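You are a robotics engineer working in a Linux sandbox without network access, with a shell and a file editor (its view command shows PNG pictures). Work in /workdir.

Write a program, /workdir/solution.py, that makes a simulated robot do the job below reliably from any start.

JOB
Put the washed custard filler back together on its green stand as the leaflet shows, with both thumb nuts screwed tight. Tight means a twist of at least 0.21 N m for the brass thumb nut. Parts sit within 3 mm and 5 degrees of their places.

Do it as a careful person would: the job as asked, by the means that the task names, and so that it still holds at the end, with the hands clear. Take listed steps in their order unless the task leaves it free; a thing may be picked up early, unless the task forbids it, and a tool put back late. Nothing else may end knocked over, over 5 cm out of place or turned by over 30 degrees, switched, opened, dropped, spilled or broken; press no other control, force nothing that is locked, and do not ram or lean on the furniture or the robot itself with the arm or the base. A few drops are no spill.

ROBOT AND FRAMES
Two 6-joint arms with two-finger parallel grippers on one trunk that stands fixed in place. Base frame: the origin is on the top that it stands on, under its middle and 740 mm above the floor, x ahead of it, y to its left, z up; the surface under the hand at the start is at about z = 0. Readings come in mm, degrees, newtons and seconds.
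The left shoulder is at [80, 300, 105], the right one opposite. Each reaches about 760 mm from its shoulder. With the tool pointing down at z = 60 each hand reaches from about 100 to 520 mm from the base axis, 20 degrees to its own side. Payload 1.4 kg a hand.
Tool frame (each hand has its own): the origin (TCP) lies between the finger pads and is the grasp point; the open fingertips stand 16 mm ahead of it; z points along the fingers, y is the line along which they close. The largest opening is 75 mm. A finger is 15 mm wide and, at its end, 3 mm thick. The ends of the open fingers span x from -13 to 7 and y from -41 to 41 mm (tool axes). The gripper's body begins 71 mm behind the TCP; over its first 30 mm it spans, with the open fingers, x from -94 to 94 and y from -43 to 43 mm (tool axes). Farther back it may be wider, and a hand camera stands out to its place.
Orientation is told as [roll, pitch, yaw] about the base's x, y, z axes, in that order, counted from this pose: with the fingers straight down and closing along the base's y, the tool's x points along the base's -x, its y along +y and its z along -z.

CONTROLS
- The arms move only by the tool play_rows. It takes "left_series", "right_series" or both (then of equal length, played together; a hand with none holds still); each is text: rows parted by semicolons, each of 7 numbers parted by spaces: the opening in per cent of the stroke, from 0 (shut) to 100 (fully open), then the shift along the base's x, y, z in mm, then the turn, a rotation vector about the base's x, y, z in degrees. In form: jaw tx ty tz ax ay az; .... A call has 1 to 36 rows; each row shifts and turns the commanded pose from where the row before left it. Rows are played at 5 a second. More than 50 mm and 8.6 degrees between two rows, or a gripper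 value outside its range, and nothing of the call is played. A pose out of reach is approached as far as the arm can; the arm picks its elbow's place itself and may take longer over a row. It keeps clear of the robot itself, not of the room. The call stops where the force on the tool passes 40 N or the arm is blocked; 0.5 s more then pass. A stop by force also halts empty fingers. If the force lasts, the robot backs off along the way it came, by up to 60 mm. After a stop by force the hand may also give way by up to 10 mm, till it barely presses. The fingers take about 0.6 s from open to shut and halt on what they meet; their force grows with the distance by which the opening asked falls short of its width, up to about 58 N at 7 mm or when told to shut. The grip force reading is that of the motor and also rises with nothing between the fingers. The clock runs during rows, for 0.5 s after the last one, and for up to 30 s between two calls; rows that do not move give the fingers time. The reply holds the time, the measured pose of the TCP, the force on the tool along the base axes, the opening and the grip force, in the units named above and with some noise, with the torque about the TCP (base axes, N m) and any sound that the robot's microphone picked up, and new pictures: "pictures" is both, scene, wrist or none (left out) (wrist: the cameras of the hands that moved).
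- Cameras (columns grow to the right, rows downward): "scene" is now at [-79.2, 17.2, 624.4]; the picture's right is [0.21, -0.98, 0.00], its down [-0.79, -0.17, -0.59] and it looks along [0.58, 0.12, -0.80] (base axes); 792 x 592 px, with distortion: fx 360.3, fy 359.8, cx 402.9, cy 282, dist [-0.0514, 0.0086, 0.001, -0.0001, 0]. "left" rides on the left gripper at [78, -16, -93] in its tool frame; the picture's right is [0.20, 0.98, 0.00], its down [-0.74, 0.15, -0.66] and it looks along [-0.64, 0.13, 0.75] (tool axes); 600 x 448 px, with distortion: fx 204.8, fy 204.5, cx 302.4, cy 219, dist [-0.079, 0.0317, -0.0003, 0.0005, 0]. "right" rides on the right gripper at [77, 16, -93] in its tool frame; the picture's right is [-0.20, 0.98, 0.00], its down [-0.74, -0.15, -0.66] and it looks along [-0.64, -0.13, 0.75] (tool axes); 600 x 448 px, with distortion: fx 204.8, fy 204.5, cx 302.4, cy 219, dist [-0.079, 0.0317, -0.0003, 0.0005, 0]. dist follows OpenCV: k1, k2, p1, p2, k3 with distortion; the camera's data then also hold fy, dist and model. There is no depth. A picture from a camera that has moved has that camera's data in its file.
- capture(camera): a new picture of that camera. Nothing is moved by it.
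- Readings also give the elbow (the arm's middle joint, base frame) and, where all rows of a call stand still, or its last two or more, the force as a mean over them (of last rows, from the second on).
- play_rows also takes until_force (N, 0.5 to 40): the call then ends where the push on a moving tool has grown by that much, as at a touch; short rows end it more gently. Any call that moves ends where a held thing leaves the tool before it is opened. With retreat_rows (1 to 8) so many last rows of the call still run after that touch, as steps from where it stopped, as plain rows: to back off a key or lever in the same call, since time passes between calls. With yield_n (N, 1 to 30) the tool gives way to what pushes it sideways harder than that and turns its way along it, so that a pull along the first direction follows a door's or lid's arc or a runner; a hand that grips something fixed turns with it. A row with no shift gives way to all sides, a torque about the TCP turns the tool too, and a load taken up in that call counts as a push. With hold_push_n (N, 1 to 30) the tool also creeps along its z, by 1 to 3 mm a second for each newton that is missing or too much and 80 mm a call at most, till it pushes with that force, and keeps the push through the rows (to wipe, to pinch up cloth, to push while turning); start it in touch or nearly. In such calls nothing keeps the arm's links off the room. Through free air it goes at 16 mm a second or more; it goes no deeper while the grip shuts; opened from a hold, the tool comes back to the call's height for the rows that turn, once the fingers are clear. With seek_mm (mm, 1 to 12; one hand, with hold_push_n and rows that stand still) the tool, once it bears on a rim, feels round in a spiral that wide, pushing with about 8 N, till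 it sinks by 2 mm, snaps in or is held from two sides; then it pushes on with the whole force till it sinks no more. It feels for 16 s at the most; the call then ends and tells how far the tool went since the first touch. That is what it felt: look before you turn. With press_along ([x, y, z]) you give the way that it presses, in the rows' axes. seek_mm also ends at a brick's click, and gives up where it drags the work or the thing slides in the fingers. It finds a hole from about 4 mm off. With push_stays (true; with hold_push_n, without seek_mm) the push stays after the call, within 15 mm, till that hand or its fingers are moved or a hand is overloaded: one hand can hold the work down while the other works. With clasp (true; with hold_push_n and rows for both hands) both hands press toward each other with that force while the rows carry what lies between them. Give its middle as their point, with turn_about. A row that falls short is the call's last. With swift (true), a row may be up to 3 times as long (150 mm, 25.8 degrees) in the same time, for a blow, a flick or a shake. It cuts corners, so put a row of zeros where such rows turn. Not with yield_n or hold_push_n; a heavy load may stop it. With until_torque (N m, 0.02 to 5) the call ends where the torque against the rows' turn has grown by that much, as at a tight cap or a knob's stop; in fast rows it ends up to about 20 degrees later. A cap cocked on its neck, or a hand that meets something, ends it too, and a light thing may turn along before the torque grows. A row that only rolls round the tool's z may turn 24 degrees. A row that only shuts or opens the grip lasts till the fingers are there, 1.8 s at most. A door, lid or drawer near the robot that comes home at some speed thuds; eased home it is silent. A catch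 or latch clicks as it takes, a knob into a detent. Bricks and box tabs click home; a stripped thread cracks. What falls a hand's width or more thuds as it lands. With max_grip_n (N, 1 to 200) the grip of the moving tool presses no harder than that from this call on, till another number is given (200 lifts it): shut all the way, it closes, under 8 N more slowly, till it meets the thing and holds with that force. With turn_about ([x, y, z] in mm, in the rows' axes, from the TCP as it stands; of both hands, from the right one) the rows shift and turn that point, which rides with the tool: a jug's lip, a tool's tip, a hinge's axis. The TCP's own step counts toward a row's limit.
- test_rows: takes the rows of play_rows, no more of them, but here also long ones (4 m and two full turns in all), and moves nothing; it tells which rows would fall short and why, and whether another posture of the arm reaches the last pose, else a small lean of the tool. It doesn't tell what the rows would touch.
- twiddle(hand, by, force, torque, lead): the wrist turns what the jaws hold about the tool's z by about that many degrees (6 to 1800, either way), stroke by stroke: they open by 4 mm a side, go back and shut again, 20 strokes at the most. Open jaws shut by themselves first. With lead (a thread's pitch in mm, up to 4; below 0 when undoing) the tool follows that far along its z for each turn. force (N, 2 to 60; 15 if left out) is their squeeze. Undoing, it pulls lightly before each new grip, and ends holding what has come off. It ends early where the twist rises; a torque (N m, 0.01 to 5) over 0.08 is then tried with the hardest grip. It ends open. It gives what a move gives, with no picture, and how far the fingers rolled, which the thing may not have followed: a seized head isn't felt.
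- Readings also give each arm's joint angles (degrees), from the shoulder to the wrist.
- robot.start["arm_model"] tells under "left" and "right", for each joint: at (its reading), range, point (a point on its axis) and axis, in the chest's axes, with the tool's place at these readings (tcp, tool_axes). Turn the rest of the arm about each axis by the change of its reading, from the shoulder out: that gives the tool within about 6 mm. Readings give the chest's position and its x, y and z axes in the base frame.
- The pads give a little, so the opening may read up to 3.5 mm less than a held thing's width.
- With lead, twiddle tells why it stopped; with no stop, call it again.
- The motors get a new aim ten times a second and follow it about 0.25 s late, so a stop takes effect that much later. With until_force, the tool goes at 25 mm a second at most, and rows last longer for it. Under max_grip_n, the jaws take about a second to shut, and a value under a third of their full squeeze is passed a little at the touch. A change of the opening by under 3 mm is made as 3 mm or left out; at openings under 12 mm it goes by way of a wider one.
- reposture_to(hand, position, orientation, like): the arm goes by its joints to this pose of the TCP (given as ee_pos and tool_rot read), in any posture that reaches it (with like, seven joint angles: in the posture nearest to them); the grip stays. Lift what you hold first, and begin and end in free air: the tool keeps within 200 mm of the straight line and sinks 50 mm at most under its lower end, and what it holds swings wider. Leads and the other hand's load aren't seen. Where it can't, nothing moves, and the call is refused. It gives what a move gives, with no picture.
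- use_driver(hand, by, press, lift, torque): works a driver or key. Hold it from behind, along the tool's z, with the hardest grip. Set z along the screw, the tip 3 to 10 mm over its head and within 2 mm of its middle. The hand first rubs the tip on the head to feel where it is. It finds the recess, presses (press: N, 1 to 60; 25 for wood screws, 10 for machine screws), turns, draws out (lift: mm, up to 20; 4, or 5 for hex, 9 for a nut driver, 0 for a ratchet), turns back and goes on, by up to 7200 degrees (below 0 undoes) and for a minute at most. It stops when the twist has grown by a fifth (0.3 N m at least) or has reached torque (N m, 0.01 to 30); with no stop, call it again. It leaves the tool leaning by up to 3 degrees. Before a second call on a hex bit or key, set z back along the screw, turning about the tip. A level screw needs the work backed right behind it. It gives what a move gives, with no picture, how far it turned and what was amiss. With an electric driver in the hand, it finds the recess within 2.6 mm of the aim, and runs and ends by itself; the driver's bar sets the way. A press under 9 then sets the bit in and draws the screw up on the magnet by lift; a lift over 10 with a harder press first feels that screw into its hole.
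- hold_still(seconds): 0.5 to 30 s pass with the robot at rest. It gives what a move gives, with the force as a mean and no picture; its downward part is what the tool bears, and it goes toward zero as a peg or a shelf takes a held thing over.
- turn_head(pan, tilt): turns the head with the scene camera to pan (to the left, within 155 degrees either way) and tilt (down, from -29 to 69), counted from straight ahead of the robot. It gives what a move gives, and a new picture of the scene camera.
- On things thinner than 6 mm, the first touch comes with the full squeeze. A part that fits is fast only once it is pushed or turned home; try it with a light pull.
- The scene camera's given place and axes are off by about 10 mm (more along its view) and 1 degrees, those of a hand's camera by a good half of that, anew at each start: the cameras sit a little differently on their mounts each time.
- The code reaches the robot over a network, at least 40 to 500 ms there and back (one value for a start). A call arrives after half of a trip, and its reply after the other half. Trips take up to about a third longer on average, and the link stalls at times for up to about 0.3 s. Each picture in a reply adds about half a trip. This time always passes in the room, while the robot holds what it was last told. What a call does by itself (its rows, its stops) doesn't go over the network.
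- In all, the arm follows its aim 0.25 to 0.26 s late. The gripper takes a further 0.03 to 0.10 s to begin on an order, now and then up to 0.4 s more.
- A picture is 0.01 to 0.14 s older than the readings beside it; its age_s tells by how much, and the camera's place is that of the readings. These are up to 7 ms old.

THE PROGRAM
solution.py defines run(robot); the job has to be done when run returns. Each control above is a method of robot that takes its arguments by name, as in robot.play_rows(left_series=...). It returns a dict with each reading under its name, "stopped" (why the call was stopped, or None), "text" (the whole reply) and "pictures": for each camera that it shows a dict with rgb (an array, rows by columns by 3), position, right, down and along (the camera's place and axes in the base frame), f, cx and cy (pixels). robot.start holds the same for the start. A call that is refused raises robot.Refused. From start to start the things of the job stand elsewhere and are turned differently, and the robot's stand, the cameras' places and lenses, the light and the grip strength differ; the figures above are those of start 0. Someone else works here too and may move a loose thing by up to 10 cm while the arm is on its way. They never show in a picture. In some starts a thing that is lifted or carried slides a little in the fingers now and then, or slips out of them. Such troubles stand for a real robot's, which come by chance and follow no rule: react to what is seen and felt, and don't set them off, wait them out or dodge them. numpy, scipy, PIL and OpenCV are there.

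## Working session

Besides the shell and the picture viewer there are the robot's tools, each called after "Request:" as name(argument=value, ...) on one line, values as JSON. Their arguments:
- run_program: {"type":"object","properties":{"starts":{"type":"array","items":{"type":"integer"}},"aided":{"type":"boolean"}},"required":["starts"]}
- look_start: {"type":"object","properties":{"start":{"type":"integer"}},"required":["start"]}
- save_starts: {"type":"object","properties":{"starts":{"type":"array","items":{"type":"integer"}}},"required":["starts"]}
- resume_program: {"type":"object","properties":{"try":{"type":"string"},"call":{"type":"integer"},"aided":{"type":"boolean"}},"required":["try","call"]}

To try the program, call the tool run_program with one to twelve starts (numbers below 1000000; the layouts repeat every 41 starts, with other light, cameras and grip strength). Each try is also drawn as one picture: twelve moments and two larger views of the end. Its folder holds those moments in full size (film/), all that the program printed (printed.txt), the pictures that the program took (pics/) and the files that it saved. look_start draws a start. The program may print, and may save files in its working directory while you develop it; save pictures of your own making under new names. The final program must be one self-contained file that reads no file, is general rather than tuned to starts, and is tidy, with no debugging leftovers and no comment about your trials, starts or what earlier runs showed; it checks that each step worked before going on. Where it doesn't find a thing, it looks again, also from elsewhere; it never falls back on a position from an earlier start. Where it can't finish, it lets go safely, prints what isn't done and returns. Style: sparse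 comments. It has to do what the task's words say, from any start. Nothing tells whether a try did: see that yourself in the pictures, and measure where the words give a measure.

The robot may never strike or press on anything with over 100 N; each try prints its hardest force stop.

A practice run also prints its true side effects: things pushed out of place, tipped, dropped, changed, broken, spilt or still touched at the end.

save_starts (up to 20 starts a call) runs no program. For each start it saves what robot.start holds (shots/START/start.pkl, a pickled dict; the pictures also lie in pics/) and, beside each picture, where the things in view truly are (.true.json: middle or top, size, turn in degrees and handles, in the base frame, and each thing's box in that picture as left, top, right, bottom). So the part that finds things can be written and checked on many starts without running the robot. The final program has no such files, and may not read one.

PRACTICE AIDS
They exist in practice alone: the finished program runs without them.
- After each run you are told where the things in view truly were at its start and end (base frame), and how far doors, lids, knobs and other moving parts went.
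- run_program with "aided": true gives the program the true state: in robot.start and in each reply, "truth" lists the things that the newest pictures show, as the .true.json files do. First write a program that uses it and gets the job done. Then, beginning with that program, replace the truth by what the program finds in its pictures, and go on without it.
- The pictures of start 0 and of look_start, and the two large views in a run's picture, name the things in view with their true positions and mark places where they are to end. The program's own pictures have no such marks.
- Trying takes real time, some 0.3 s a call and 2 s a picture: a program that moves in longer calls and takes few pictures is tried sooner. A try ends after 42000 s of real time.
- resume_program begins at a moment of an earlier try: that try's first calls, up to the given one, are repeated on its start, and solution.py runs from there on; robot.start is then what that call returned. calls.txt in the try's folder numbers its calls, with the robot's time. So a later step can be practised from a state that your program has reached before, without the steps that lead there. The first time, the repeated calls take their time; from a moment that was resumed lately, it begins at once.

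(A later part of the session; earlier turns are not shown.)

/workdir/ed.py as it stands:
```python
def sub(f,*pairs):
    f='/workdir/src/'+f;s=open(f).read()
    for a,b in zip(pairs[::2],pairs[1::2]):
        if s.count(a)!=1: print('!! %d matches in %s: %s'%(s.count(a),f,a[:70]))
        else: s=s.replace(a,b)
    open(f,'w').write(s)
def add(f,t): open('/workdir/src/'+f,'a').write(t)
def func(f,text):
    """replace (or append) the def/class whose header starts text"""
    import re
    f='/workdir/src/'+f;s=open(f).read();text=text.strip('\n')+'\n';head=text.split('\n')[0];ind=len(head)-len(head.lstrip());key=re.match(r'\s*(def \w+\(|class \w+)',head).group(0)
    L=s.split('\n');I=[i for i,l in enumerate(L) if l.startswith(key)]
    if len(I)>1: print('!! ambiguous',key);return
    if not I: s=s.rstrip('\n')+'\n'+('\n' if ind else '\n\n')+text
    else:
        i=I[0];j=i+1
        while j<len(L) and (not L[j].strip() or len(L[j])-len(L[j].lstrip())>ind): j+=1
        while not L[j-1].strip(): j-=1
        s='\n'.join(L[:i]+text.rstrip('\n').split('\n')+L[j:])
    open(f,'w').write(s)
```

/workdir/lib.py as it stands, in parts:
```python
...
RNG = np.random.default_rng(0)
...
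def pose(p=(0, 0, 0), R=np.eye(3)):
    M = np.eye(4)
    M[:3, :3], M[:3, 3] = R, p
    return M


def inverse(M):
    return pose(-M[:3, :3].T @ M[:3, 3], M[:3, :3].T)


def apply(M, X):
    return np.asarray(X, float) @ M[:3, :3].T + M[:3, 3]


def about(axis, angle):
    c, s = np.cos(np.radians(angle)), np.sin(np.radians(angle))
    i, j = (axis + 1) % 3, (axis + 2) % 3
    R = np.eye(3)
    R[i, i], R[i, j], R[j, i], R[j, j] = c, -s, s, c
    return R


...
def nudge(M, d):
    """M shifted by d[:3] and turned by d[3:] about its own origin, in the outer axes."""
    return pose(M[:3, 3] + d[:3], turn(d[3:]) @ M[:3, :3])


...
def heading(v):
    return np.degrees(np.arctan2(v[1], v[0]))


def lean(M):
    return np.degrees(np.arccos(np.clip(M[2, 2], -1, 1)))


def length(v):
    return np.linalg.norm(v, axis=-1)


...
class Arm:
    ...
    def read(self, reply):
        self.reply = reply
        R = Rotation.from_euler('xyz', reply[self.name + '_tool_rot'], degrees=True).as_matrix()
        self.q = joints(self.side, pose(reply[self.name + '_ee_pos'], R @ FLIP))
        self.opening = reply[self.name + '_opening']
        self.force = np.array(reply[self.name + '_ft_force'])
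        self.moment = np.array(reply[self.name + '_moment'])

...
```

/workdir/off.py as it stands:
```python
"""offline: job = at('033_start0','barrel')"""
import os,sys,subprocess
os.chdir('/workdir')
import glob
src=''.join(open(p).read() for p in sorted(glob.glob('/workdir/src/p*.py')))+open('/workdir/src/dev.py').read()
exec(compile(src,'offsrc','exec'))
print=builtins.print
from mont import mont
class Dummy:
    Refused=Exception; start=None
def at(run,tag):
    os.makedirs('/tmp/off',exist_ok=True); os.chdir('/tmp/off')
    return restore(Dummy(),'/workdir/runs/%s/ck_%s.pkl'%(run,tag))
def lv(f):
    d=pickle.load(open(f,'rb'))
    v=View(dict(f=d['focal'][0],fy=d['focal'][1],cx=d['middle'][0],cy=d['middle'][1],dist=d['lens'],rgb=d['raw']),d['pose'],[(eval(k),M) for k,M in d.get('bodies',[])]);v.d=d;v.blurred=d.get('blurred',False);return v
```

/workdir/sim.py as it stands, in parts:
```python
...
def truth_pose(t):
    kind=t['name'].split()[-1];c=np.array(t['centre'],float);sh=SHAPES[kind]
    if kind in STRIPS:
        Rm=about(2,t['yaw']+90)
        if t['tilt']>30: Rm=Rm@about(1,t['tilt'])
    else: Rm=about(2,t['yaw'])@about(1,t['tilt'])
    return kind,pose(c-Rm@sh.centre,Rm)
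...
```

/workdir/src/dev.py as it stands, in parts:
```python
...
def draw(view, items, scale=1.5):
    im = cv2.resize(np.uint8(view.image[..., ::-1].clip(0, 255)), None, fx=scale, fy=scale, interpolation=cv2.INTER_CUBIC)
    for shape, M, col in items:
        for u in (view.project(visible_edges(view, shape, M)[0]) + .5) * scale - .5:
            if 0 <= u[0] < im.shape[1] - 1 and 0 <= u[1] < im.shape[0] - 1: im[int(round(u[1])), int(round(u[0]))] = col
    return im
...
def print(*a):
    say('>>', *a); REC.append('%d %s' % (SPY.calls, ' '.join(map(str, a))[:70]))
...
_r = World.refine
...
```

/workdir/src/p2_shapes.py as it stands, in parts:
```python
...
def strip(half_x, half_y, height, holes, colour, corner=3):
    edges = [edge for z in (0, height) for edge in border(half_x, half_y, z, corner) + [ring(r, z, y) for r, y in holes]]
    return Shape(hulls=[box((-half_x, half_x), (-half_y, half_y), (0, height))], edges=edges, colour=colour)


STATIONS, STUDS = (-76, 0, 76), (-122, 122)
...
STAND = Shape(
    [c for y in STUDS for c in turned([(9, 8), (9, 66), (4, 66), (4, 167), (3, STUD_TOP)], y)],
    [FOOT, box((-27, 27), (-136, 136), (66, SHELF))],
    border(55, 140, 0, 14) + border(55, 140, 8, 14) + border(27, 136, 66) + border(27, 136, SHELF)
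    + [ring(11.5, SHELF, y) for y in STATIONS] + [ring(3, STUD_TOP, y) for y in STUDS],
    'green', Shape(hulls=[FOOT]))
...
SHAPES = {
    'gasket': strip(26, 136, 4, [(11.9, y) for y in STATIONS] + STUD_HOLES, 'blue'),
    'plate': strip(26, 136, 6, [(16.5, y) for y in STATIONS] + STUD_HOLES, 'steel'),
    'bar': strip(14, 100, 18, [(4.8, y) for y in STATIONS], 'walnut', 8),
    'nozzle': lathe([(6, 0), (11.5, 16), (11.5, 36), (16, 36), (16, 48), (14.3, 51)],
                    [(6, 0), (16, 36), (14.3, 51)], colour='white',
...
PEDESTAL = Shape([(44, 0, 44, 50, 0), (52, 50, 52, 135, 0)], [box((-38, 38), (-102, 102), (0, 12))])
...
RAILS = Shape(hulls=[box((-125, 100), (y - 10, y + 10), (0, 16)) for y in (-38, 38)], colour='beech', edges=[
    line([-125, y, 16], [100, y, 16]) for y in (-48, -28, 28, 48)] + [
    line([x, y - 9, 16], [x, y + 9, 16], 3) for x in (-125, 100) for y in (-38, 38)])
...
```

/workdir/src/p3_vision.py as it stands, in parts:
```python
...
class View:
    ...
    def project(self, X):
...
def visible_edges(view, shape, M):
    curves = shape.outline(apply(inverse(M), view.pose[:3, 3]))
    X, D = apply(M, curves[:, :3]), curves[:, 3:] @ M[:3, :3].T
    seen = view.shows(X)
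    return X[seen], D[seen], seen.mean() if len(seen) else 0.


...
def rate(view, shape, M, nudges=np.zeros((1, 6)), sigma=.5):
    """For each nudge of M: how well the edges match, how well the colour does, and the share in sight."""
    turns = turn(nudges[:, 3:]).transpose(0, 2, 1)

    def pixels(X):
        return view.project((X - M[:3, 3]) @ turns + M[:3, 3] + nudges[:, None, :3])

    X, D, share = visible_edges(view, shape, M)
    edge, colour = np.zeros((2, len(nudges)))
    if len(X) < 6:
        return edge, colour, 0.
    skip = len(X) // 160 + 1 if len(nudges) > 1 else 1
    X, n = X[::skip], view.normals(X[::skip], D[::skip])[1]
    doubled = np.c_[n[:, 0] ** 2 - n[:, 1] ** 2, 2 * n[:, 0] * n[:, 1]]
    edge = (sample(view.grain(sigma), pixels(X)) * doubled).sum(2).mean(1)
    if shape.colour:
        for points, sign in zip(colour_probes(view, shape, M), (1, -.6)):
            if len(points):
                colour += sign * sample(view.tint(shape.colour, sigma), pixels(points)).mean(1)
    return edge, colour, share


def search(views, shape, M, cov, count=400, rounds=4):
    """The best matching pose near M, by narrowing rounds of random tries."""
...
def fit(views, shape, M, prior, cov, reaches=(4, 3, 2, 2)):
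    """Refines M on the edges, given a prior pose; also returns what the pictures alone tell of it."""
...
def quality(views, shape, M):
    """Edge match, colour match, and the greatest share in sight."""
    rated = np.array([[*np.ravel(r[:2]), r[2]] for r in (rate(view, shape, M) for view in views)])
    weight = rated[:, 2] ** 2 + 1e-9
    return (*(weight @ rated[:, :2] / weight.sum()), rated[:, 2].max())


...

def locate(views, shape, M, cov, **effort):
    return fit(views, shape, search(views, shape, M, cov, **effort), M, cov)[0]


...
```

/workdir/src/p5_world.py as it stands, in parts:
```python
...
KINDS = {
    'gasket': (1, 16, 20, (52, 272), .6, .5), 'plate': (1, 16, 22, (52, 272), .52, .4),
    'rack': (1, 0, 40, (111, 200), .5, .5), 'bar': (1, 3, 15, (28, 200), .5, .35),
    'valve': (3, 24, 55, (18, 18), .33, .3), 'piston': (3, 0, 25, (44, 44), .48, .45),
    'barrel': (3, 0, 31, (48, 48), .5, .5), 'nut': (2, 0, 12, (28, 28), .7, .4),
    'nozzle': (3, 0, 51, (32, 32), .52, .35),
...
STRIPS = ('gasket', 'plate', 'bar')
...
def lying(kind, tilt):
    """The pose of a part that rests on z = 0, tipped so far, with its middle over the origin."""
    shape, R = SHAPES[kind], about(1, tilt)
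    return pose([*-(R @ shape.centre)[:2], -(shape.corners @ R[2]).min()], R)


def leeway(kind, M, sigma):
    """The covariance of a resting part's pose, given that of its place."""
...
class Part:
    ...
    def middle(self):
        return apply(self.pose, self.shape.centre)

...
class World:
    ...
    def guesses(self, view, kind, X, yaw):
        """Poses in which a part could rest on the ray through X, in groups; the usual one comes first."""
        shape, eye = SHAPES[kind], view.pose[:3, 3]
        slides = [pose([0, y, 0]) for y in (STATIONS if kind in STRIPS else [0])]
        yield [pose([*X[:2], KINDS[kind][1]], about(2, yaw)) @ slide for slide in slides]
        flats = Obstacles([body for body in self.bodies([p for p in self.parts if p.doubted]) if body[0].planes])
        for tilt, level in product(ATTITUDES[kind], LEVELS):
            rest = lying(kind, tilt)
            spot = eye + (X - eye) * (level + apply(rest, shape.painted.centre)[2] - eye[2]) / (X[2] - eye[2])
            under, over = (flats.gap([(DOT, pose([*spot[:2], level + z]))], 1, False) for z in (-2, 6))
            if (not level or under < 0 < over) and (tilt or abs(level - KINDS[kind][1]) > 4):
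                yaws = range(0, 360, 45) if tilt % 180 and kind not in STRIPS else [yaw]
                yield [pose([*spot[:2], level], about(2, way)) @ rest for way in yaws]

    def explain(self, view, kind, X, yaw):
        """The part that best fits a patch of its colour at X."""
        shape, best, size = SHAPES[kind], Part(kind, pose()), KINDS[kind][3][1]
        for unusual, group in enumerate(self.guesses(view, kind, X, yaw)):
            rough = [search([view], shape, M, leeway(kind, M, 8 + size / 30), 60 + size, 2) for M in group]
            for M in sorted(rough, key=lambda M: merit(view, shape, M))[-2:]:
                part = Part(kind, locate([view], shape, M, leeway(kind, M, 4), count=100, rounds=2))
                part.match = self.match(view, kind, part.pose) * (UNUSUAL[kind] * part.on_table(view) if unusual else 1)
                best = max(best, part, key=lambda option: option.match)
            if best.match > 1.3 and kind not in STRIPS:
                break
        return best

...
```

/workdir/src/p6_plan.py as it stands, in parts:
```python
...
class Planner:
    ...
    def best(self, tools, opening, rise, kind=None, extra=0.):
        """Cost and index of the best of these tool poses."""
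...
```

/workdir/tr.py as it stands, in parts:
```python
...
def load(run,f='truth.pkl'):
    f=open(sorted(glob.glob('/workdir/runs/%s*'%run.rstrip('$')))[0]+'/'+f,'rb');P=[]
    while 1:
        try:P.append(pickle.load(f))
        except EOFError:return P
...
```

View /tmp/a.png

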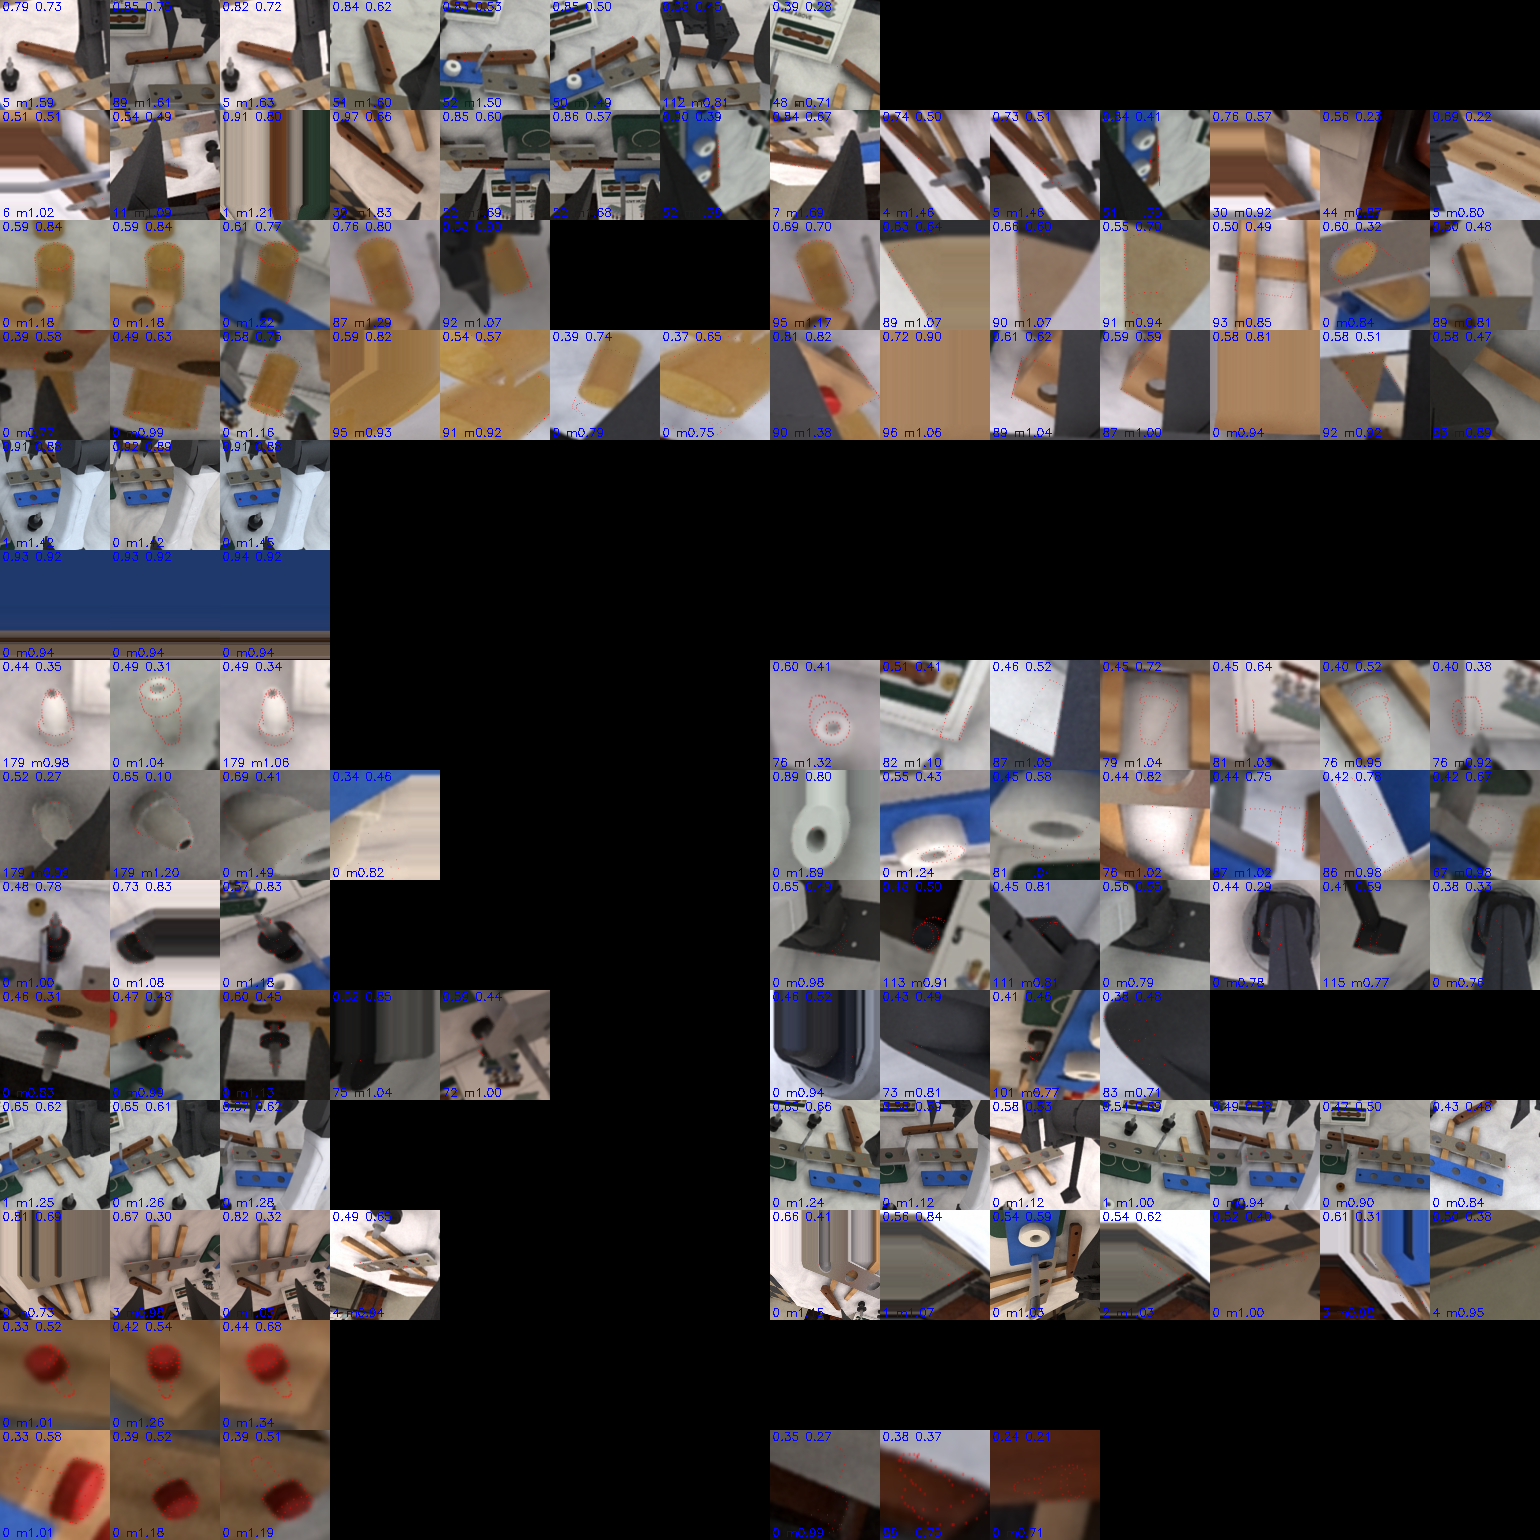

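```bash
cd /workdir && python - <<'EOF'
import pickle,numpy as np
np.set_printoptions(precision=2,suppress=True,linewidth=200)
R=sum((pickle.load(open('/tmp/rows%d.pkl'%k,'rb')) for k in (0,1)),[])
for r in R:
    if r['m']>1 and (r['kind']=='bar' and (r['tilt']>20 or r['d']>20) or r['kind']=='plate' and r['d']>20 or r['kind']=='gasket' and r['f']==10): print(str(r['f'])[-28:],r['kind'],r['head'],'tilt %.0f'%r['tilt'],r['tt'],np.array(r['q']),'m %.2f d %.0f'%(r['m'],r['d']),r['X'])
EOF
```

```text
s/050_start16/v/130_scan.pkl plate False tilt 2 None [0.54 0.62 0.76] m 1.03 d 999 [ 450.95 -458.4    25.37]
s/050_start16/v/130_scan.pkl plate False tilt 1 None [0.56 0.84 0.68] m 1.07 d 999 [ 485.91 -514.85   24.35]
s/050_start17/v/062_scan.pkl bar True tilt 50 6 [0.85 0.5  0.91] m 1.49 d 19 [ 479.23 -309.14   15.21]
s/050_start17/v/077_scan.pkl bar False tilt 52 6 [0.9  0.39 0.82] m 1.36 d 39 [ 488.2  -328.73    9.8 ]
s/050_start17/v/077_scan.pkl bar False tilt 52 6 [0.84 0.41 0.9 ] m 1.35 d 54 [ 488.38 -349.04   14.92]
ns/050_start5/v/036_scan.pkl plate True tilt 1 0 [0.58 0.53 0.59] m 1.12 d 77 [ 394.02 -486.6    18.9 ]
ns/050_start5/v/051_scan.pkl bar False tilt 17 8 [0.79 0.4  0.84] m 1.36 d 32 [ 545.31 -449.01   14.1 ]
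ns/050_start5/v/051_scan.pkl bar False tilt 16 8 [0.7  0.44 0.76] m 1.33 d 33 [ 534.69 -453.04   16.02]
ns/050_start5/v/065_scan.pkl bar False tilt 8 8 [0.84 0.67 0.46] m 1.69 d 50 [ 576.35 -395.09   11.74]
ns/050_start5/v/109_scan.pkl plate False tilt 0 0 [0.66 0.41 0.49] m 1.15 d 78 [ 395.87 -488.13   19.53]
ns/050_start7/v/047_scan.pkl plate False tilt 1 0 [0.52 0.4  0.85] m 1.00 d 613 [ 728.4  -537.9    17.34]
22 bar True tilt 43 45 [0.92 0.73 1.  ] m 1.75 d 5 [ 521.92 -148.74   12.56]
s/050_start17/v/040_scan.pkl bar False tilt 1 6 [0.67 0.67 0.59] m 1.33 d 27 [ 476.88 -324.13   17.06]
s/050_start17/v/055_scan.pkl plate False tilt 0 0 [0.54 0.59 0.46] m 1.03 d 76 [ 397.21 -333.87   17.98]
s/050_start17/v/084_scan.pkl bar True tilt 52 6 [0.83 0.53 0.94] m 1.50 d 25 [ 482.49 -314.8    13.  ]
ns/050_start4/v/001_scan.pkl bar True tilt 51 6 [0.84 0.62 0.78] m 1.60 d 30 [ 528.97 -476.41   16.71]
ns/050_start4/v/001_scan.pkl plate True tilt 0 0 [0.65 0.66 0.62] m 1.24 d 67 [ 391.44 -343.56   18.82]
ns/050_start5/v/116_scan.pkl bar False tilt 4 8 [0.74 0.5  0.96] m 1.46 d 63 [ 515.9  -479.86   12.13]
ns/050_start5/v/116_scan.pkl bar False tilt 22 8 [0.75 0.59 0.93] m 1.43 d 12 [ 528.78 -429.99   15.39]
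ns/050_start5/v/116_scan.pkl bar False tilt 6 8 [0.73 0.51 0.95] m 1.46 d 60 [ 511.63 -475.49   14.43]
ns/050_start6/v/080_scan.pkl bar False tilt 23 0 [0.86 0.57 0.59] m 1.68 d 17 [475.2   37.86   7.75]
ns/050_start6/v/080_scan.pkl bar False tilt 22 0 [0.85 0.6  0.59] m 1.69 d 17 [475.29  37.39   7.6 ]
ns/050_start7/v/070_scan.pkl bar False tilt 39 0 [0.97 0.66 1.  ] m 1.83 d 7 [ 475.59 -125.77   13.56]
10 gasket True tilt 2 0 [0.94 0.8  0.96] m 1.56 d 6 [187.89  13.89   7.49]
19 bar True tilt 90 90 [0.85 0.75 0.96] m 1.61 d 2 [ 466.77 -286.04   13.2 ]
19 plate True tilt 0 0 [0.58 0.59 0.69] m 1.12 d 76 [ 342.32 -283.72   19.55]
```

```bash
cd /workdir && cat > /tmp/e1.py <<'EOF'
from ed import *
sub('p3_vision.py', "def locate(views, shape, M, cov, **effort):", '''def slid(view, shape, M):
    """The best place for a strip along its own line, which its long edges leave open."""
    places = [M @ pose([0, y, 0]) for y in range(-84, 85, 6)]
    return max(places, key=lambda place: merit(view, shape, place, 1))


def locate(views, shape, M, cov, **effort):''')
func('p3_vision.py', '''
def merit(view, shape, M, sigma=.5):
    edge, colour, share = rate(view, shape, M, sigma=sigma)
    return (edge[0] + .6 * colour[0]) * min(1, share / .3)
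''')
sub('p5_world.py', '''        slides = [pose([0, y, 0]) for y in (STATIONS if kind in STRIPS else [0])]
        yield [pose([*X[:2], KINDS[kind][1]], about(2, yaw)) @ slide for slide in slides]
''', '''        yield [pose([*X[:2], KINDS[kind][1]], about(2, yaw))]
''', '''                part = Part(kind, locate(''', '''                if kind in STRIPS:
                    M = slid(view, shape, fit([view], shape, M, M, leeway(kind, M, 4))[0])
                part = Part(kind, locate(''')
EOF
./py /tmp/e1.py
cat > /tmp/b1.py <<'EOF'
from sim import *
import off
k=int(sys.argv[1]);kind=sys.argv[2]
class W(World):
    def __init__(s,v): s.parts=[];s.v=v
    def bodies(s,skip=()): return [b for b in s.v.bodies if b[1][2,3]<160 and (b[0] in (STAND,RAILS,PEDESTAL) or b[0] in SHAPES.values())]
    def prepare(s,v,*a): return v
n=0;seen={}
for f in sorted(glob.glob('/workdir/runs/0[45][06]_start*/v/*.pkl')):
    d=pickle.load(open(f,'rb'))
    T=[t for t in d['truth'] if t['name'].endswith(kind) and t['centre'][2]<30]
    if d.get('blurred') or not T or 'bodies' not in d: continue
    far=length(T[0]['centre']-d['pose'][:3,3]);key=f.split('/')[3],tuple((d['pose'][:3,3]/40).round())
    if far>330 or key in seen: continue
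    seen[key]=1;v=lv(f);v.bodies=[b for b in v.bodies if b[0] is not SHAPES[kind]];M=truth_pose(T[0])[1]
    if visible_edges(v,SHAPES[kind],M)[2]<.55: continue
    n+=1
    if n%2!=k: continue
    p=Part(kind,nudge(M,RNG.normal(0,[6,6,1,0,0,2])));t=time.time();ok=_r(W(v),v,p,8) if 0 else off._r(W(v),v,p,8)
    print(f[14:],'%.0f'%far,ok,np.array(quality([v],p.shape,p.pose)),M[:3,:3].T@(p.middle()-T[0]['centre']),'lean %.0f true %.0f'%(lean(p.pose),T[0]['tilt']),'%.1fs'%(time.time()-t))
    u=v.project(p.middle());cv2.imwrite('/tmp/bb_%03d.png'%n,cv2.getRectSubPix(draw(v,[(p.shape,p.pose,(0,255,255))],2),(380,380),tuple(map(float,2*u))))
EOF
rm -f /tmp/bb_*; for k in 0 1; do ./py /tmp/b1.py $k bar & done; wait
```

```text
050_start12/v/013_gasket.pkl 325 True [0.88 0.56 1.  ] [5.98 1.83 4.33] lean 5 true 6 0.5s
050_start12/v/136_plate.pkl 260 True [0.91 0.72 1.  ] [11.01 -2.99  6.4 ] lean 5 true 6 0.5s
050_start16/v/034_nozzle.pkl 316 True [0.93 0.81 0.96] [ 2.04 -3.36 -0.24] lean 0 true 0 0.4s
050_start16/v/074_plate.pkl 286 True [0.95 0.56 1.  ] [ 0.19 -4.35  1.16] lean 1 true 0 0.5s
050_start16/v/078_plate.pkl 305 True [0.85 0.58 1.  ] [ 2.27 -2.54 -0.25] lean 0 true 0 0.4s
050_start16/v/119_scan.pkl 322 True [0.9 0.7 1. ] [ 1.3  -7.17  2.02] lean 5 true 0 0.5s
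050_start16/v/140_scan.pkl 311 True [0.93 0.66 1.  ] [ 2.26 -2.85  0.01] lean 1 true 0 0.4s
050_start16/v/157_scan.pkl 308 True [0.94 0.71 1.  ] [ 2.2  -2.97  0.81] lean 0 true 0 0.3s
050_start17/v/025_held_nozzle.pkl 304 True [0.94 0.82 0.91] [2.61 0.54 0.55] lean 5 true 6 0.5s
050_start17/v/028_seat_nozzle.pkl 267 True [0.94 0.82 0.85] [2.37 0.72 0.09] lean 5 true 6 0.5s
050_start17/v/056_scan.pkl 264 True [0.92 0.71 0.68] [1.33 0.15 0.64] lean 5 true 6 0.4s
050_start17/v/070_scan.pkl 240 True [0.94 0.78 0.99] [ 3.74 -0.77  0.69] lean 5 true 6 0.4s
050_start17/v/087_scan.pkl 262 True [0.87 0.66 0.98] [ 2.94  0.04 -0.3 ] lean 6 true 6 0.4s
050_start4/v/060_plate.pkl 311 True [0.96 0.64 0.9 ] [-34.17  -9.28 -13.4 ] lean 33 true 6 0.5s
050_start5/v/040_nozzle.pkl 233 True [0.91 0.75 1.  ] [ 2.59 -2.61  1.25] lean 7 true 8 0.4s
050_start5/v/062_scan.pkl 293 True [0.9  0.76 0.77] [ 2.54 -1.46 -0.1 ] lean 7 true 8 0.4s
050_start5/v/076_scan.pkl 268 True [0.77 0.26 1.  ] [ 1.68 -2.33  0.48] lean 8 true 8 0.4s
050_start5/v/109_scan.pkl 280 True [0.83 0.61 1.  ] [ 2.84 -0.37  0.23] lean 7 true 8 0.4s
050_start5/v/143_scan.pkl 256 True [0.89 0.71 1.  ] [ 2.76 -1.8   0.43] lean 7 true 8 0.4s
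050_start5/v/178_nozzle.pkl 234 True [0.89 0.73 1.  ] [ 2.66 -1.81  0.92] lean 7 true 8 0.4s
050_start6/v/056_scan.pkl 277 True [0.93 0.63 1.  ] [ 5.08 -3.59  0.65] lean 1 true 0 0.4s
050_start6/v/091_nozzle.pkl 320 True [0.84 0.46 0.96] [ 4.53 -3.47  0.25] lean 0 true 0 0.5s
050_start6/v/110_scan.pkl 260 True [0.95 0.66 1.  ] [ 4.75 -3.37  1.28] lean 1 true 0 0.4s
050_start6/v/144_scan.pkl 297 True [0.93 0.56 1.  ] [ 3.64 -2.48  0.19] lean 1 true 0 0.5s
050_start7/v/046_scan.pkl 235 True [0.95 0.75 1.  ] [-14.52  -4.19  -3.61] lean 41 true 0 0.4s
050_start7/v/074_scan.pkl 316 True [0.91 0.71 1.  ] [-0.32 -0.4   0.07] lean 0 true 0 0.4s
050_start7/v/095_scan.pkl 255 True [0.97 0.68 0.58] [ 0.61 -0.49 -0.31] lean 1 true 0 0.3s
050_start7/v/129_plate.pkl 278 True [0.95 0.61 0.99] [ 0.79  0.49 -0.07] lean 0 true 0 0.7s
050_start12/v/015_gasket.pkl 307 True [0.93 0.59 0.91] [20.56 10.49  3.03] lean 32 true 6 0.5s
050_start12/v/138_plate.pkl 236 True [0.87 0.64 1.  ] [8.28 4.34 3.56] lean 5 true 6 0.5s
050_start16/v/035_nozzle.pkl 289 True [0.93 0.78 0.83] [ 3.07 -4.07 -0.63] lean 0 true 0 0.4s
050_start16/v/075_plate.pkl 257 True [0.92 0.67 0.74] [  3.86 -29.99  13.79] lean 42 true 0 0.4s
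050_start16/v/079_plate.pkl 282 True [0.71 0.11 1.  ] [ 1.96 -1.65  0.79] lean 1 true 0 0.5s
050_start16/v/130_scan.pkl 284 True [0.94 0.8  0.63] [ 2.75 -2.87  0.01] lean 1 true 0 0.4s
050_start16/v/142_scan.pkl 292 True [0.95 0.73 1.  ] [ 2.53 -3.35 -0.25] lean 1 true 0 0.4s
050_start16/v/159_scan.pkl 260 True [0.94 0.58 1.  ] [ 3.12 -3.19 -0.42] lean 0 true 0 0.4s
050_start17/v/026_seat_nozzle.pkl 292 True [0.94 0.82 0.91] [2.57 0.76 0.42] lean 5 true 6 0.5s
050_start17/v/055_scan.pkl 311 True [0.85 0.68 0.74] [1.7  2.02 0.36] lean 4 true 6 0.5s
050_start17/v/057_scan.pkl 263 True [0.95 0.79 0.98] [ 3.48 -0.11 -0.15] lean 5 true 6 0.4s
050_start17/v/071_scan.pkl 321 True [0.88 0.63 0.99] [3.2  0.16 0.52] lean 6 true 6 0.4s
050_start4/v/013_gasket.pkl 316 True [0.94 0.69 0.67] [-3.22  0.49 -2.51] lean 6 true 6 0.3s
050_start4/v/061_plate.pkl 276 True [0.84 0.19 0.69] [-6.04  7.63 -1.45] lean 5 true 6 0.5s
050_start5/v/045_scan.pkl 262 True [0.87 0.81 0.72] [ 3.85 -2.57 -1.52] lean 6 true 8 0.4s
050_start5/v/071_nozzle.pkl 232 True [0.92 0.76 0.97] [ 2.56 -1.36  1.25] lean 7 true 8 0.5s
050_start5/v/093_scan.pkl 290 True [0.79 0.24 1.  ] [ 3.14 -0.79 -0.12] lean 7 true 8 0.4s
050_start5/v/126_scan.pkl 287 True [0.87 0.71 0.97] [ 1.93 -1.89 -0.26] lean 8 true 8 0.4s
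050_start5/v/159_scan.pkl 275 True [0.85 0.53 0.99] [ 1.89 -1.57 -0.77] lean 8 true 8 0.4s
050_start6/v/044_scan.pkl 320 True [0.91 0.64 1.  ] [ 4.85 -3.94 -0.65] lean 1 true 0 0.5s
050_start6/v/079_scan.pkl 259 True [0.94 0.58 1.  ] [ 4.8  -3.59  1.09] lean 1 true 0 0.5s
050_start6/v/105_nozzle.pkl 198 True [0.96 0.64 1.  ] [ 4.68 -3.92  1.74] lean 0 true 0 0.5s
050_start6/v/116_nozzle.pkl 215 True [0.92 0.7  1.  ] [ 4.63 -3.82  1.3 ] lean 1 true 0 0.5s
050_start7/v/013_gasket.pkl 312 True [0.95 0.62 0.71] [-0.72  1.52 -0.66] lean 0 true 0 0.4s
050_start7/v/072_scan.pkl 279 True [0.9  0.54 1.  ] [ 0.79 -0.41 -0.02] lean 0 true 0 0.4s
050_start7/v/094_scan.pkl 238 True [0.94 0.69 1.  ] [-0.56 -0.16  0.58] lean 1 true 0 0.4s
050_start7/v/096_scan.pkl 318 True [0.96 0.86 0.74] [ 1.17  2.32 -1.18] lean 3 true 0 0.4s
050_start7/v/130_plate.pkl 238 True [0.93 0.44 0.76] [0.09 0.99 0.76] lean 0 true 0 0.7s
```

```bash
cd /workdir && cat > /tmp/b2.py <<'EOF'
from sim import *
import off
kind='bar';ims=[]
class W(World):
    def __init__(s,v): s.parts=[];s.v=v
    def bodies(s,skip=()): return [b for b in s.v.bodies if b[1][2,3]<160 and (b[0] in (STAND,RAILS,PEDESTAL) or b[0] in SHAPES.values())]
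for f in '050_start4/v/060_plate 050_start7/v/046_scan 050_start12/v/015_gasket 050_start16/v/075_plate'.split():
    v=lv('/workdir/runs/%s.pkl'%f);T=[t for t in v.d['truth'] if t['name'].endswith(kind)];v.bodies=[b for b in v.bodies if b[0] is not SHAPES[kind]];M=truth_pose(T[0])[1];sh=SHAPES[kind]
    row=[];c=apply(M,sh.centre)
    for roll in (0,45,-45,90):
        M0=pose([*c[:2],0],about(2,heading(M[:3,1])-90))@lying(kind,roll);best=[]
        for _ in range(4):
            N=locate([v],sh,M0,leeway(kind,M0,10));N=slid(v,sh,N);N=locate([v],sh,N,leeway(kind,N,3));best.append((merit(v,sh,N),_,N))
        m,_,N=max(best);print(f,roll,np.array([b[0] for b in best]),'lean %.0f'%lean(N),apply(N,sh.centre)-c,np.array(quality([v],sh,N)),len(visible_edges(v,sh,N)[0]),'low %.1f'%apply(N,sh.corners)[:,2].min())
        row.append(cv2.getRectSubPix(draw(v,[(sh,N,(0,255,255))],2),(380,300),tuple(map(float,2*v.project(c)))))
    ims.append(np.hstack(row))
cv2.imwrite('/tmp/a.png',np.vstack(ims))
EOF
./py /tmp/b2.py
```

```text
050_start4/v/060_plate 0 [1.18 1.18 1.18 1.18] lean 6 [ 0.15 -4.24 -2.94] [0.89 0.49 0.97] 113 low -2.0
050_start4/v/060_plate 45 [0.87 0.87 0.87 0.87] lean 52 [-3.63  2.01  0.23] [0.57 0.5  0.96] 112 low -6.5
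050_start4/v/060_plate -45 [0.94 1.28 1.29 0.95] lean 31 [ -2.93 -29.06  -8.86] [0.91 0.64 0.9 ] 52 low -10.4
050_start4/v/060_plate 90 [0.99 0.99 0.99 0.99] lean 112 [-0.23 -6.27 -5.29] [0.71 0.48 0.97] 114 low -9.8
050_start7/v/046_scan 0 [1.3 1.3 1.3 1.3] lean 0 [ 1.15 -0.75 -0.56] [0.94 0.6  0.99] 116 low -1.1
050_start7/v/046_scan 45 [0.98 0.98 0.98 0.97] lean 45 [-6.14  5.47  6.01] [0.63 0.59 0.99] 116 low -6.0
050_start7/v/046_scan -45 [1.39 1.39 1.38 1.38] lean 41 [  8.36 -11.32  -3.16] [0.94 0.75 1.  ] 117 low -11.0
050_start7/v/046_scan 90 [1.02 1.02 1.02 1.02] lean 111 [-8.06  7.33  8.49] [0.69 0.57 0.99] 116 low 0.4
050_start12/v/015_gasket 0 [1.13 1.13 1.13 1.13] lean 5 [0.31 8.88 4.81] [0.85 0.48 1.  ] 117 low 4.8
050_start12/v/015_gasket 45 [1.2 1.2 1.2 1.2] lean 39 [-17.53  58.7    4.95] [0.84 0.6  0.7 ] 82 low -0.0
050_start12/v/015_gasket -45 [0.79 0.78 0.78 0.78] lean 46 [-29.27  33.39  13.48] [0.56 0.38 0.96] 112 low 8.1
050_start12/v/015_gasket 90 [0.79 0.79 0.85 0.79] lean 68 [-38.64  45.72  14.85] [0.54 0.52 0.94] 110 low 9.2
050_start16/v/075_plate 0 [1.24 1.24 1.24 1.24] lean 0 [ 1.94 -4.26  1.53] [0.94 0.49 0.93] 109 low 1.3
050_start16/v/075_plate 45 [0.88 0.87 0.88 0.9 ] lean 48 [ 3.6  -7.24  5.15] [0.56 0.56 0.91] 107 low -12.6
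050_start16/v/075_plate -45 [1.26 1.26 1.26 1.26] lean 49 [ 20.92 -62.19  12.8 ] [0.87 0.65 0.7 ] 82 low 5.3
050_start16/v/075_plate 90 [0.81 0.81 0.82 0.82] lean 89 [2.   2.16 2.47] [0.5  0.53 0.95] 111 low -4.6
```

View /tmp/a.png

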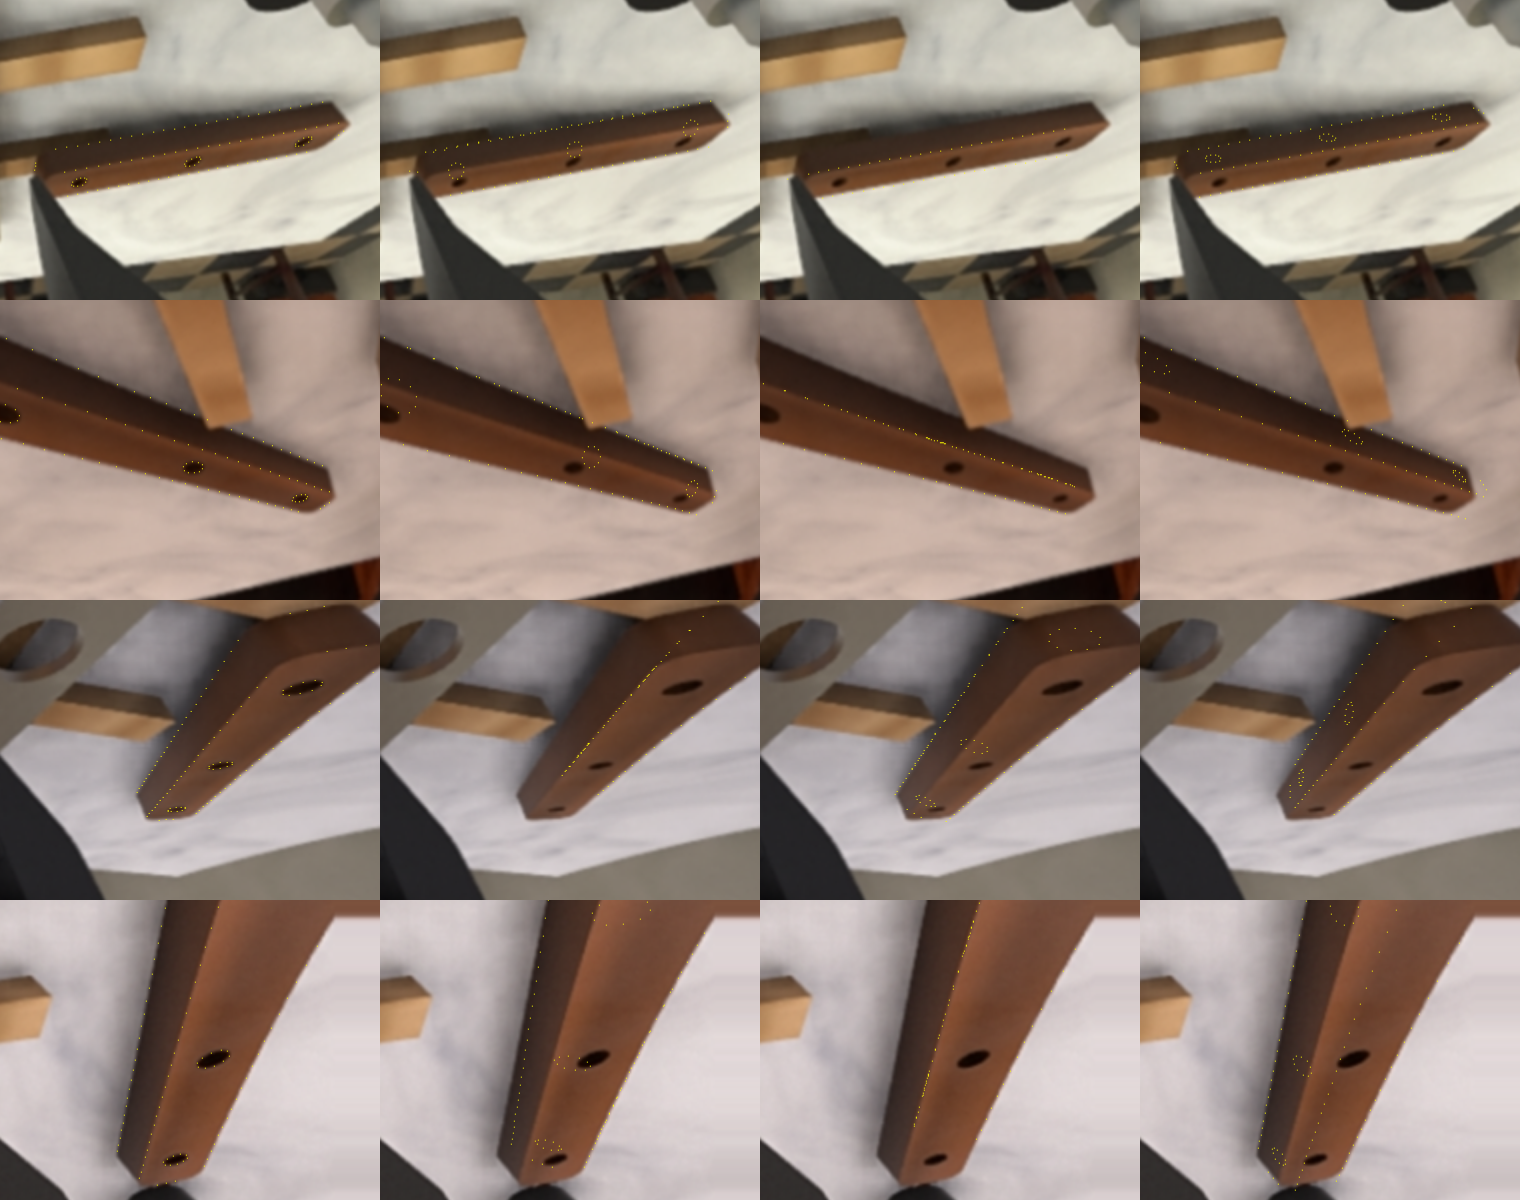

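```bash
cd /workdir && cat > /tmp/e1.py <<'EOF'
from ed import *
sub('p3_vision.py', '''    if shape.colour:
        for points, sign''', '''    if not len(shape.cones):
        # A flat part seen edge-on would match any pair of lines.
        eye = apply(inverse(M), view.pose[:3, 3]) - shape.centre
        edge *= min(1, .65 + abs(eye[2]) / length(eye[::2]))
    if shape.colour:
        for points, sign''')
EOF
./py /tmp/e1.py; (for k in 0 1; do ./py /tmp/b1.py $k bar & done; wait) | awk '{print}' | python -c "
import sys,re
L=sys.stdin.read().strip().split('\n');n=0
for l in L:
    m=re.search(r'lean (\d+) true (\d+)',l);e=[float(x) for x in re.findall(r'\[([^\]]*)\]',l)[1].split()]
    if abs(int(m[1])-int(m[2]))>3 or max(map(abs,e))>8 or 'False' in l: print(l)
print(len(L))"; for kind in plate gasket; do (for k in 0 1; do ./py /tmp/b1.py $k $kind & done; wait) | python -c "
import sys,re
L=sys.stdin.read().strip().split('\n');n=0
for l in L:
    m=re.search(r'lean (\d+) true (\d+)',l);e=[float(x) for x in re.findall(r'\[([^\]]*)\]',l)[1].split()]
    if abs(int(m[1])-int(m[2]))>3 or max(map(abs,e))>8 or 'False' in l: print(l)
print(len(L))"; done
```

```text
050_start12/v/138_plate.pkl 236 True [0.87 0.64 1.  ] [8.28 4.34 3.56] lean 5 true 6 0.5s
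050_start12/v/136_plate.pkl 260 True [0.91 0.72 1.  ] [11.01 -2.99  6.4 ] lean 5 true 6 0.4s
050_start16/v/119_scan.pkl 322 True [0.9 0.7 1. ] [ 1.3  -7.17  2.02] lean 5 true 0 0.4s
56
050_start12/v/136_plate.pkl 176 True [0.88 0.65 0.73] [9.95 3.12 4.44] lean 1 true 0 0.3s
52
12
```

```bash
cd /workdir && grep -h "gauge False" runs/050_*/log.txt runs/046_*/log.txt | cut -c1-60 | head -40; grep -c "gauge False" runs/050_*/log.txt;  grep -h "   q " runs/050_*/log.txt runs/046_start0/log.txt | sed 's/.*   q //' | sort | awk '{k=$1" "$2; a[k]=a[k]" "$3$4"," $5} END{for(k in a) print k, a[k]}' | cut -c1-1500
```

```text
[445 1154s p114] gauge False [0.52 0.57 0.39] jump [ 0. -0. 
[65 231s p26] gauge False [0.06 0.71 0.39] jump [ 0. -0. -0.
[70 246s p27] gauge False [-0.07  0.61  0.37] jump [-0.  0. 
[75 261s p28] gauge False [-0.09  0.62  0.36] jump [-0.  0. 
[80 276s p29] gauge False [-0.13  0.62  0.35] jump [-0. -0. 
[87 302s p30] gauge False [0.04 0.55 0.5 ] jump [ 0.  0. -0.
[92 319s p31] gauge False [0.06 0.26 0.45] jump [-0. -0.  0.
[96 331s p32] gauge False [0.12 0.36 0.47] jump [ 0. -0.  0.
[103 346s p33] gauge False [0.12 0.36 0.45] jump [ 0.  0.  0
[108 358s p34] gauge False [0.16 0.34 0.47] jump [-0.  0.  0
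[112 365s p35] gauge False [0.1  0.36 0.48] jump [-0.  0.  0
[119 380s p36] gauge False [0.11 0.3  0.48] jump [-0.  0.  0
[124 392s p37] gauge False [0.16 0.36 0.47] jump [ 0. -0. -0
[129 403s p38] gauge False [0.16 0.3  0.45] jump [-0.  0.  0
[135 415s p39] gauge False [0.12 0.29 0.47] jump [-0.  0.  0
[142 431s p40] gauge False [0.07 0.28 0.45] jump [0. 0. 0. 0
[149 446s p41] gauge False [0.08 0.24 0.44] jump [-0. -0.  0
[154 458s p42] gauge False [0.1  0.21 0.43] jump [-0.  0.  0
[161 473s p43] gauge False [0.09 0.31 0.5 ] jump [0. 0. 0. 0
[166 485s p44] gauge False [0.12 0.21 0.47] jump [ 0.  0. -0
[171 496s p45] gauge False [0.09 0.2  0.5 ] jump [ 0.  0. -0
[369 933s p85] gauge False [0.24 0.71 0.4 ] jump [-0.  0. -0
[379 961s p88] gauge False [0.22 0.46 0.42] jump [ 0. -0.  0
[384 973s p89] gauge False [0.24 0.52 0.41] jump [ 0. -0. -0
[389 985s p90] gauge False [0.26 0.48 0.4 ] jump [ 0.  0. -0
[394 994s p91] gauge False [0.16 0.54 0.36] jump [ 0.  0.  0
[413 1029s p94] gauge False [0.17 0.4  0.38] jump [ 0. -0. -
[433 1065s p97] gauge False [0.17 0.47 0.53] jump [ 0. -0. -
[462 1140s p104] gauge False [0.34 0.64 0.68] jump [-0.  0. 
[467 1152s p105] gauge False [0.36 0.63 0.69] jump [ 0.  0. 
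[477 1173s p107] gauge False [0.39 0.6  0.69] jump [ 0.  0. 
[496 1219s p112] gauge False [0.21 0.38 0.62] jump [-0.  0. 
[501 1231s p113] gauge False [0.12 0.54 0.56] jump [-0.  0. 
[505 1240s p114] gauge False [0.14 0.48 0.56] jump [-0.  0. 
[512 1256s p115] gauge False [0.19 0.46 0.57] jump [-0.  0. 
[514 1260s p116] gauge False [0.12 0.5  0.56] jump [-0.  0. 
[520 1273s p117] gauge False [0.14 0.49 0.56] jump [-0.  0. 
[524 1280s p118] gauge False [0.13 0.5  0.56] jump [-0.  0. 
[531 1296s p119] gauge False [0.15 0.44 0.58] jump [-0.  0. 
[536 1308s p120] gauge False [0.14 0.44 0.57] jump [-0.  0. 
runs/050_start12/log.txt:0
runs/050_start16/log.txt:0
runs/050_start17/log.txt:0
runs/050_start3/log.txt:0
runs/050_start4/log.txt:0
runs/050_start5/log.txt:0
runs/050_start6/log.txt:0
runs/050_start7/log.txt:0
barrel True  [0.570.81,0.86] [0.60.78,0.87] [0.660.75,0.87] [0.690.74,0.86] [0.70.8,1. [0.710.8,0.87] [0.720.71,0.87] [0.720.73,0.88] [0.720.84,0.87] [0.740.76,0.87] [0.740.77,0.87] [0.740.84,0.87] [0.760.67,0.87] [0.780.69,0.87] [0.810.74,0.87] [0.830.69,0.87]
gasket True  [0.910.85,0.78] [0.910.85,0.79] [0.910.88,0.55] [0.930.84,0.7 [0.930.86,0.55] [0.930.86,0.79] [0.940.85,0.49] [0.950.84,0.77]
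nozzle True  [0.70.61,0.88] [0.720.59,0.87] [0.750.51,0.88] [0.750.55,0.88] [0.760.6,0.88] [0.770.69,0.89] [0.780.51,0.88] [0.790.63,0.88] [0.80.5,0.89] [0.80.64,0.88] [0.80.68,0.88] [0.810.59,0.86] [0.820.64,0.88] [0.830.64,0.88] [0.840.72,0.86] [0.840.76,0.89] [0.860.67,0.9 [0.860.72,0.75] [0.870.49,0.75] [0.870.71,0.86] [0.870.73,0.86] [0.90.7,0.9] [0.910.67,0.89] [0.910.68,0.88] [0.920.68,0.76] [0.920.75,0.89] [0.930.67,0.73] [0.930.67,0.88] [0.930.73,0.89] [0.930.76,1. [0.940.63,0.82] [0.960.68,0.9
plate True  [0.670.27,0.69] [0.80.22,0.69] [0.80.5,0.73]
plate False  [0.180.01,0.9 [0.380.03,0.9 [0.410.06,0.8
valve True  [0.760.78,0.78] [0.80.7,0.79] [0.810.71,0.78] [0.810.81,0.84] [0.840.74,0.82] [0.840.74,0.82] [0.850.68,0.85] [0.850.72,0.7 [0.860.75,0.88] [0.870.68,0.92] [0.870.74,0.84] [0.870.78,0.87] [0.880.64,0.88] [0.880.77,0.84] [0.890.65,0.85]
```

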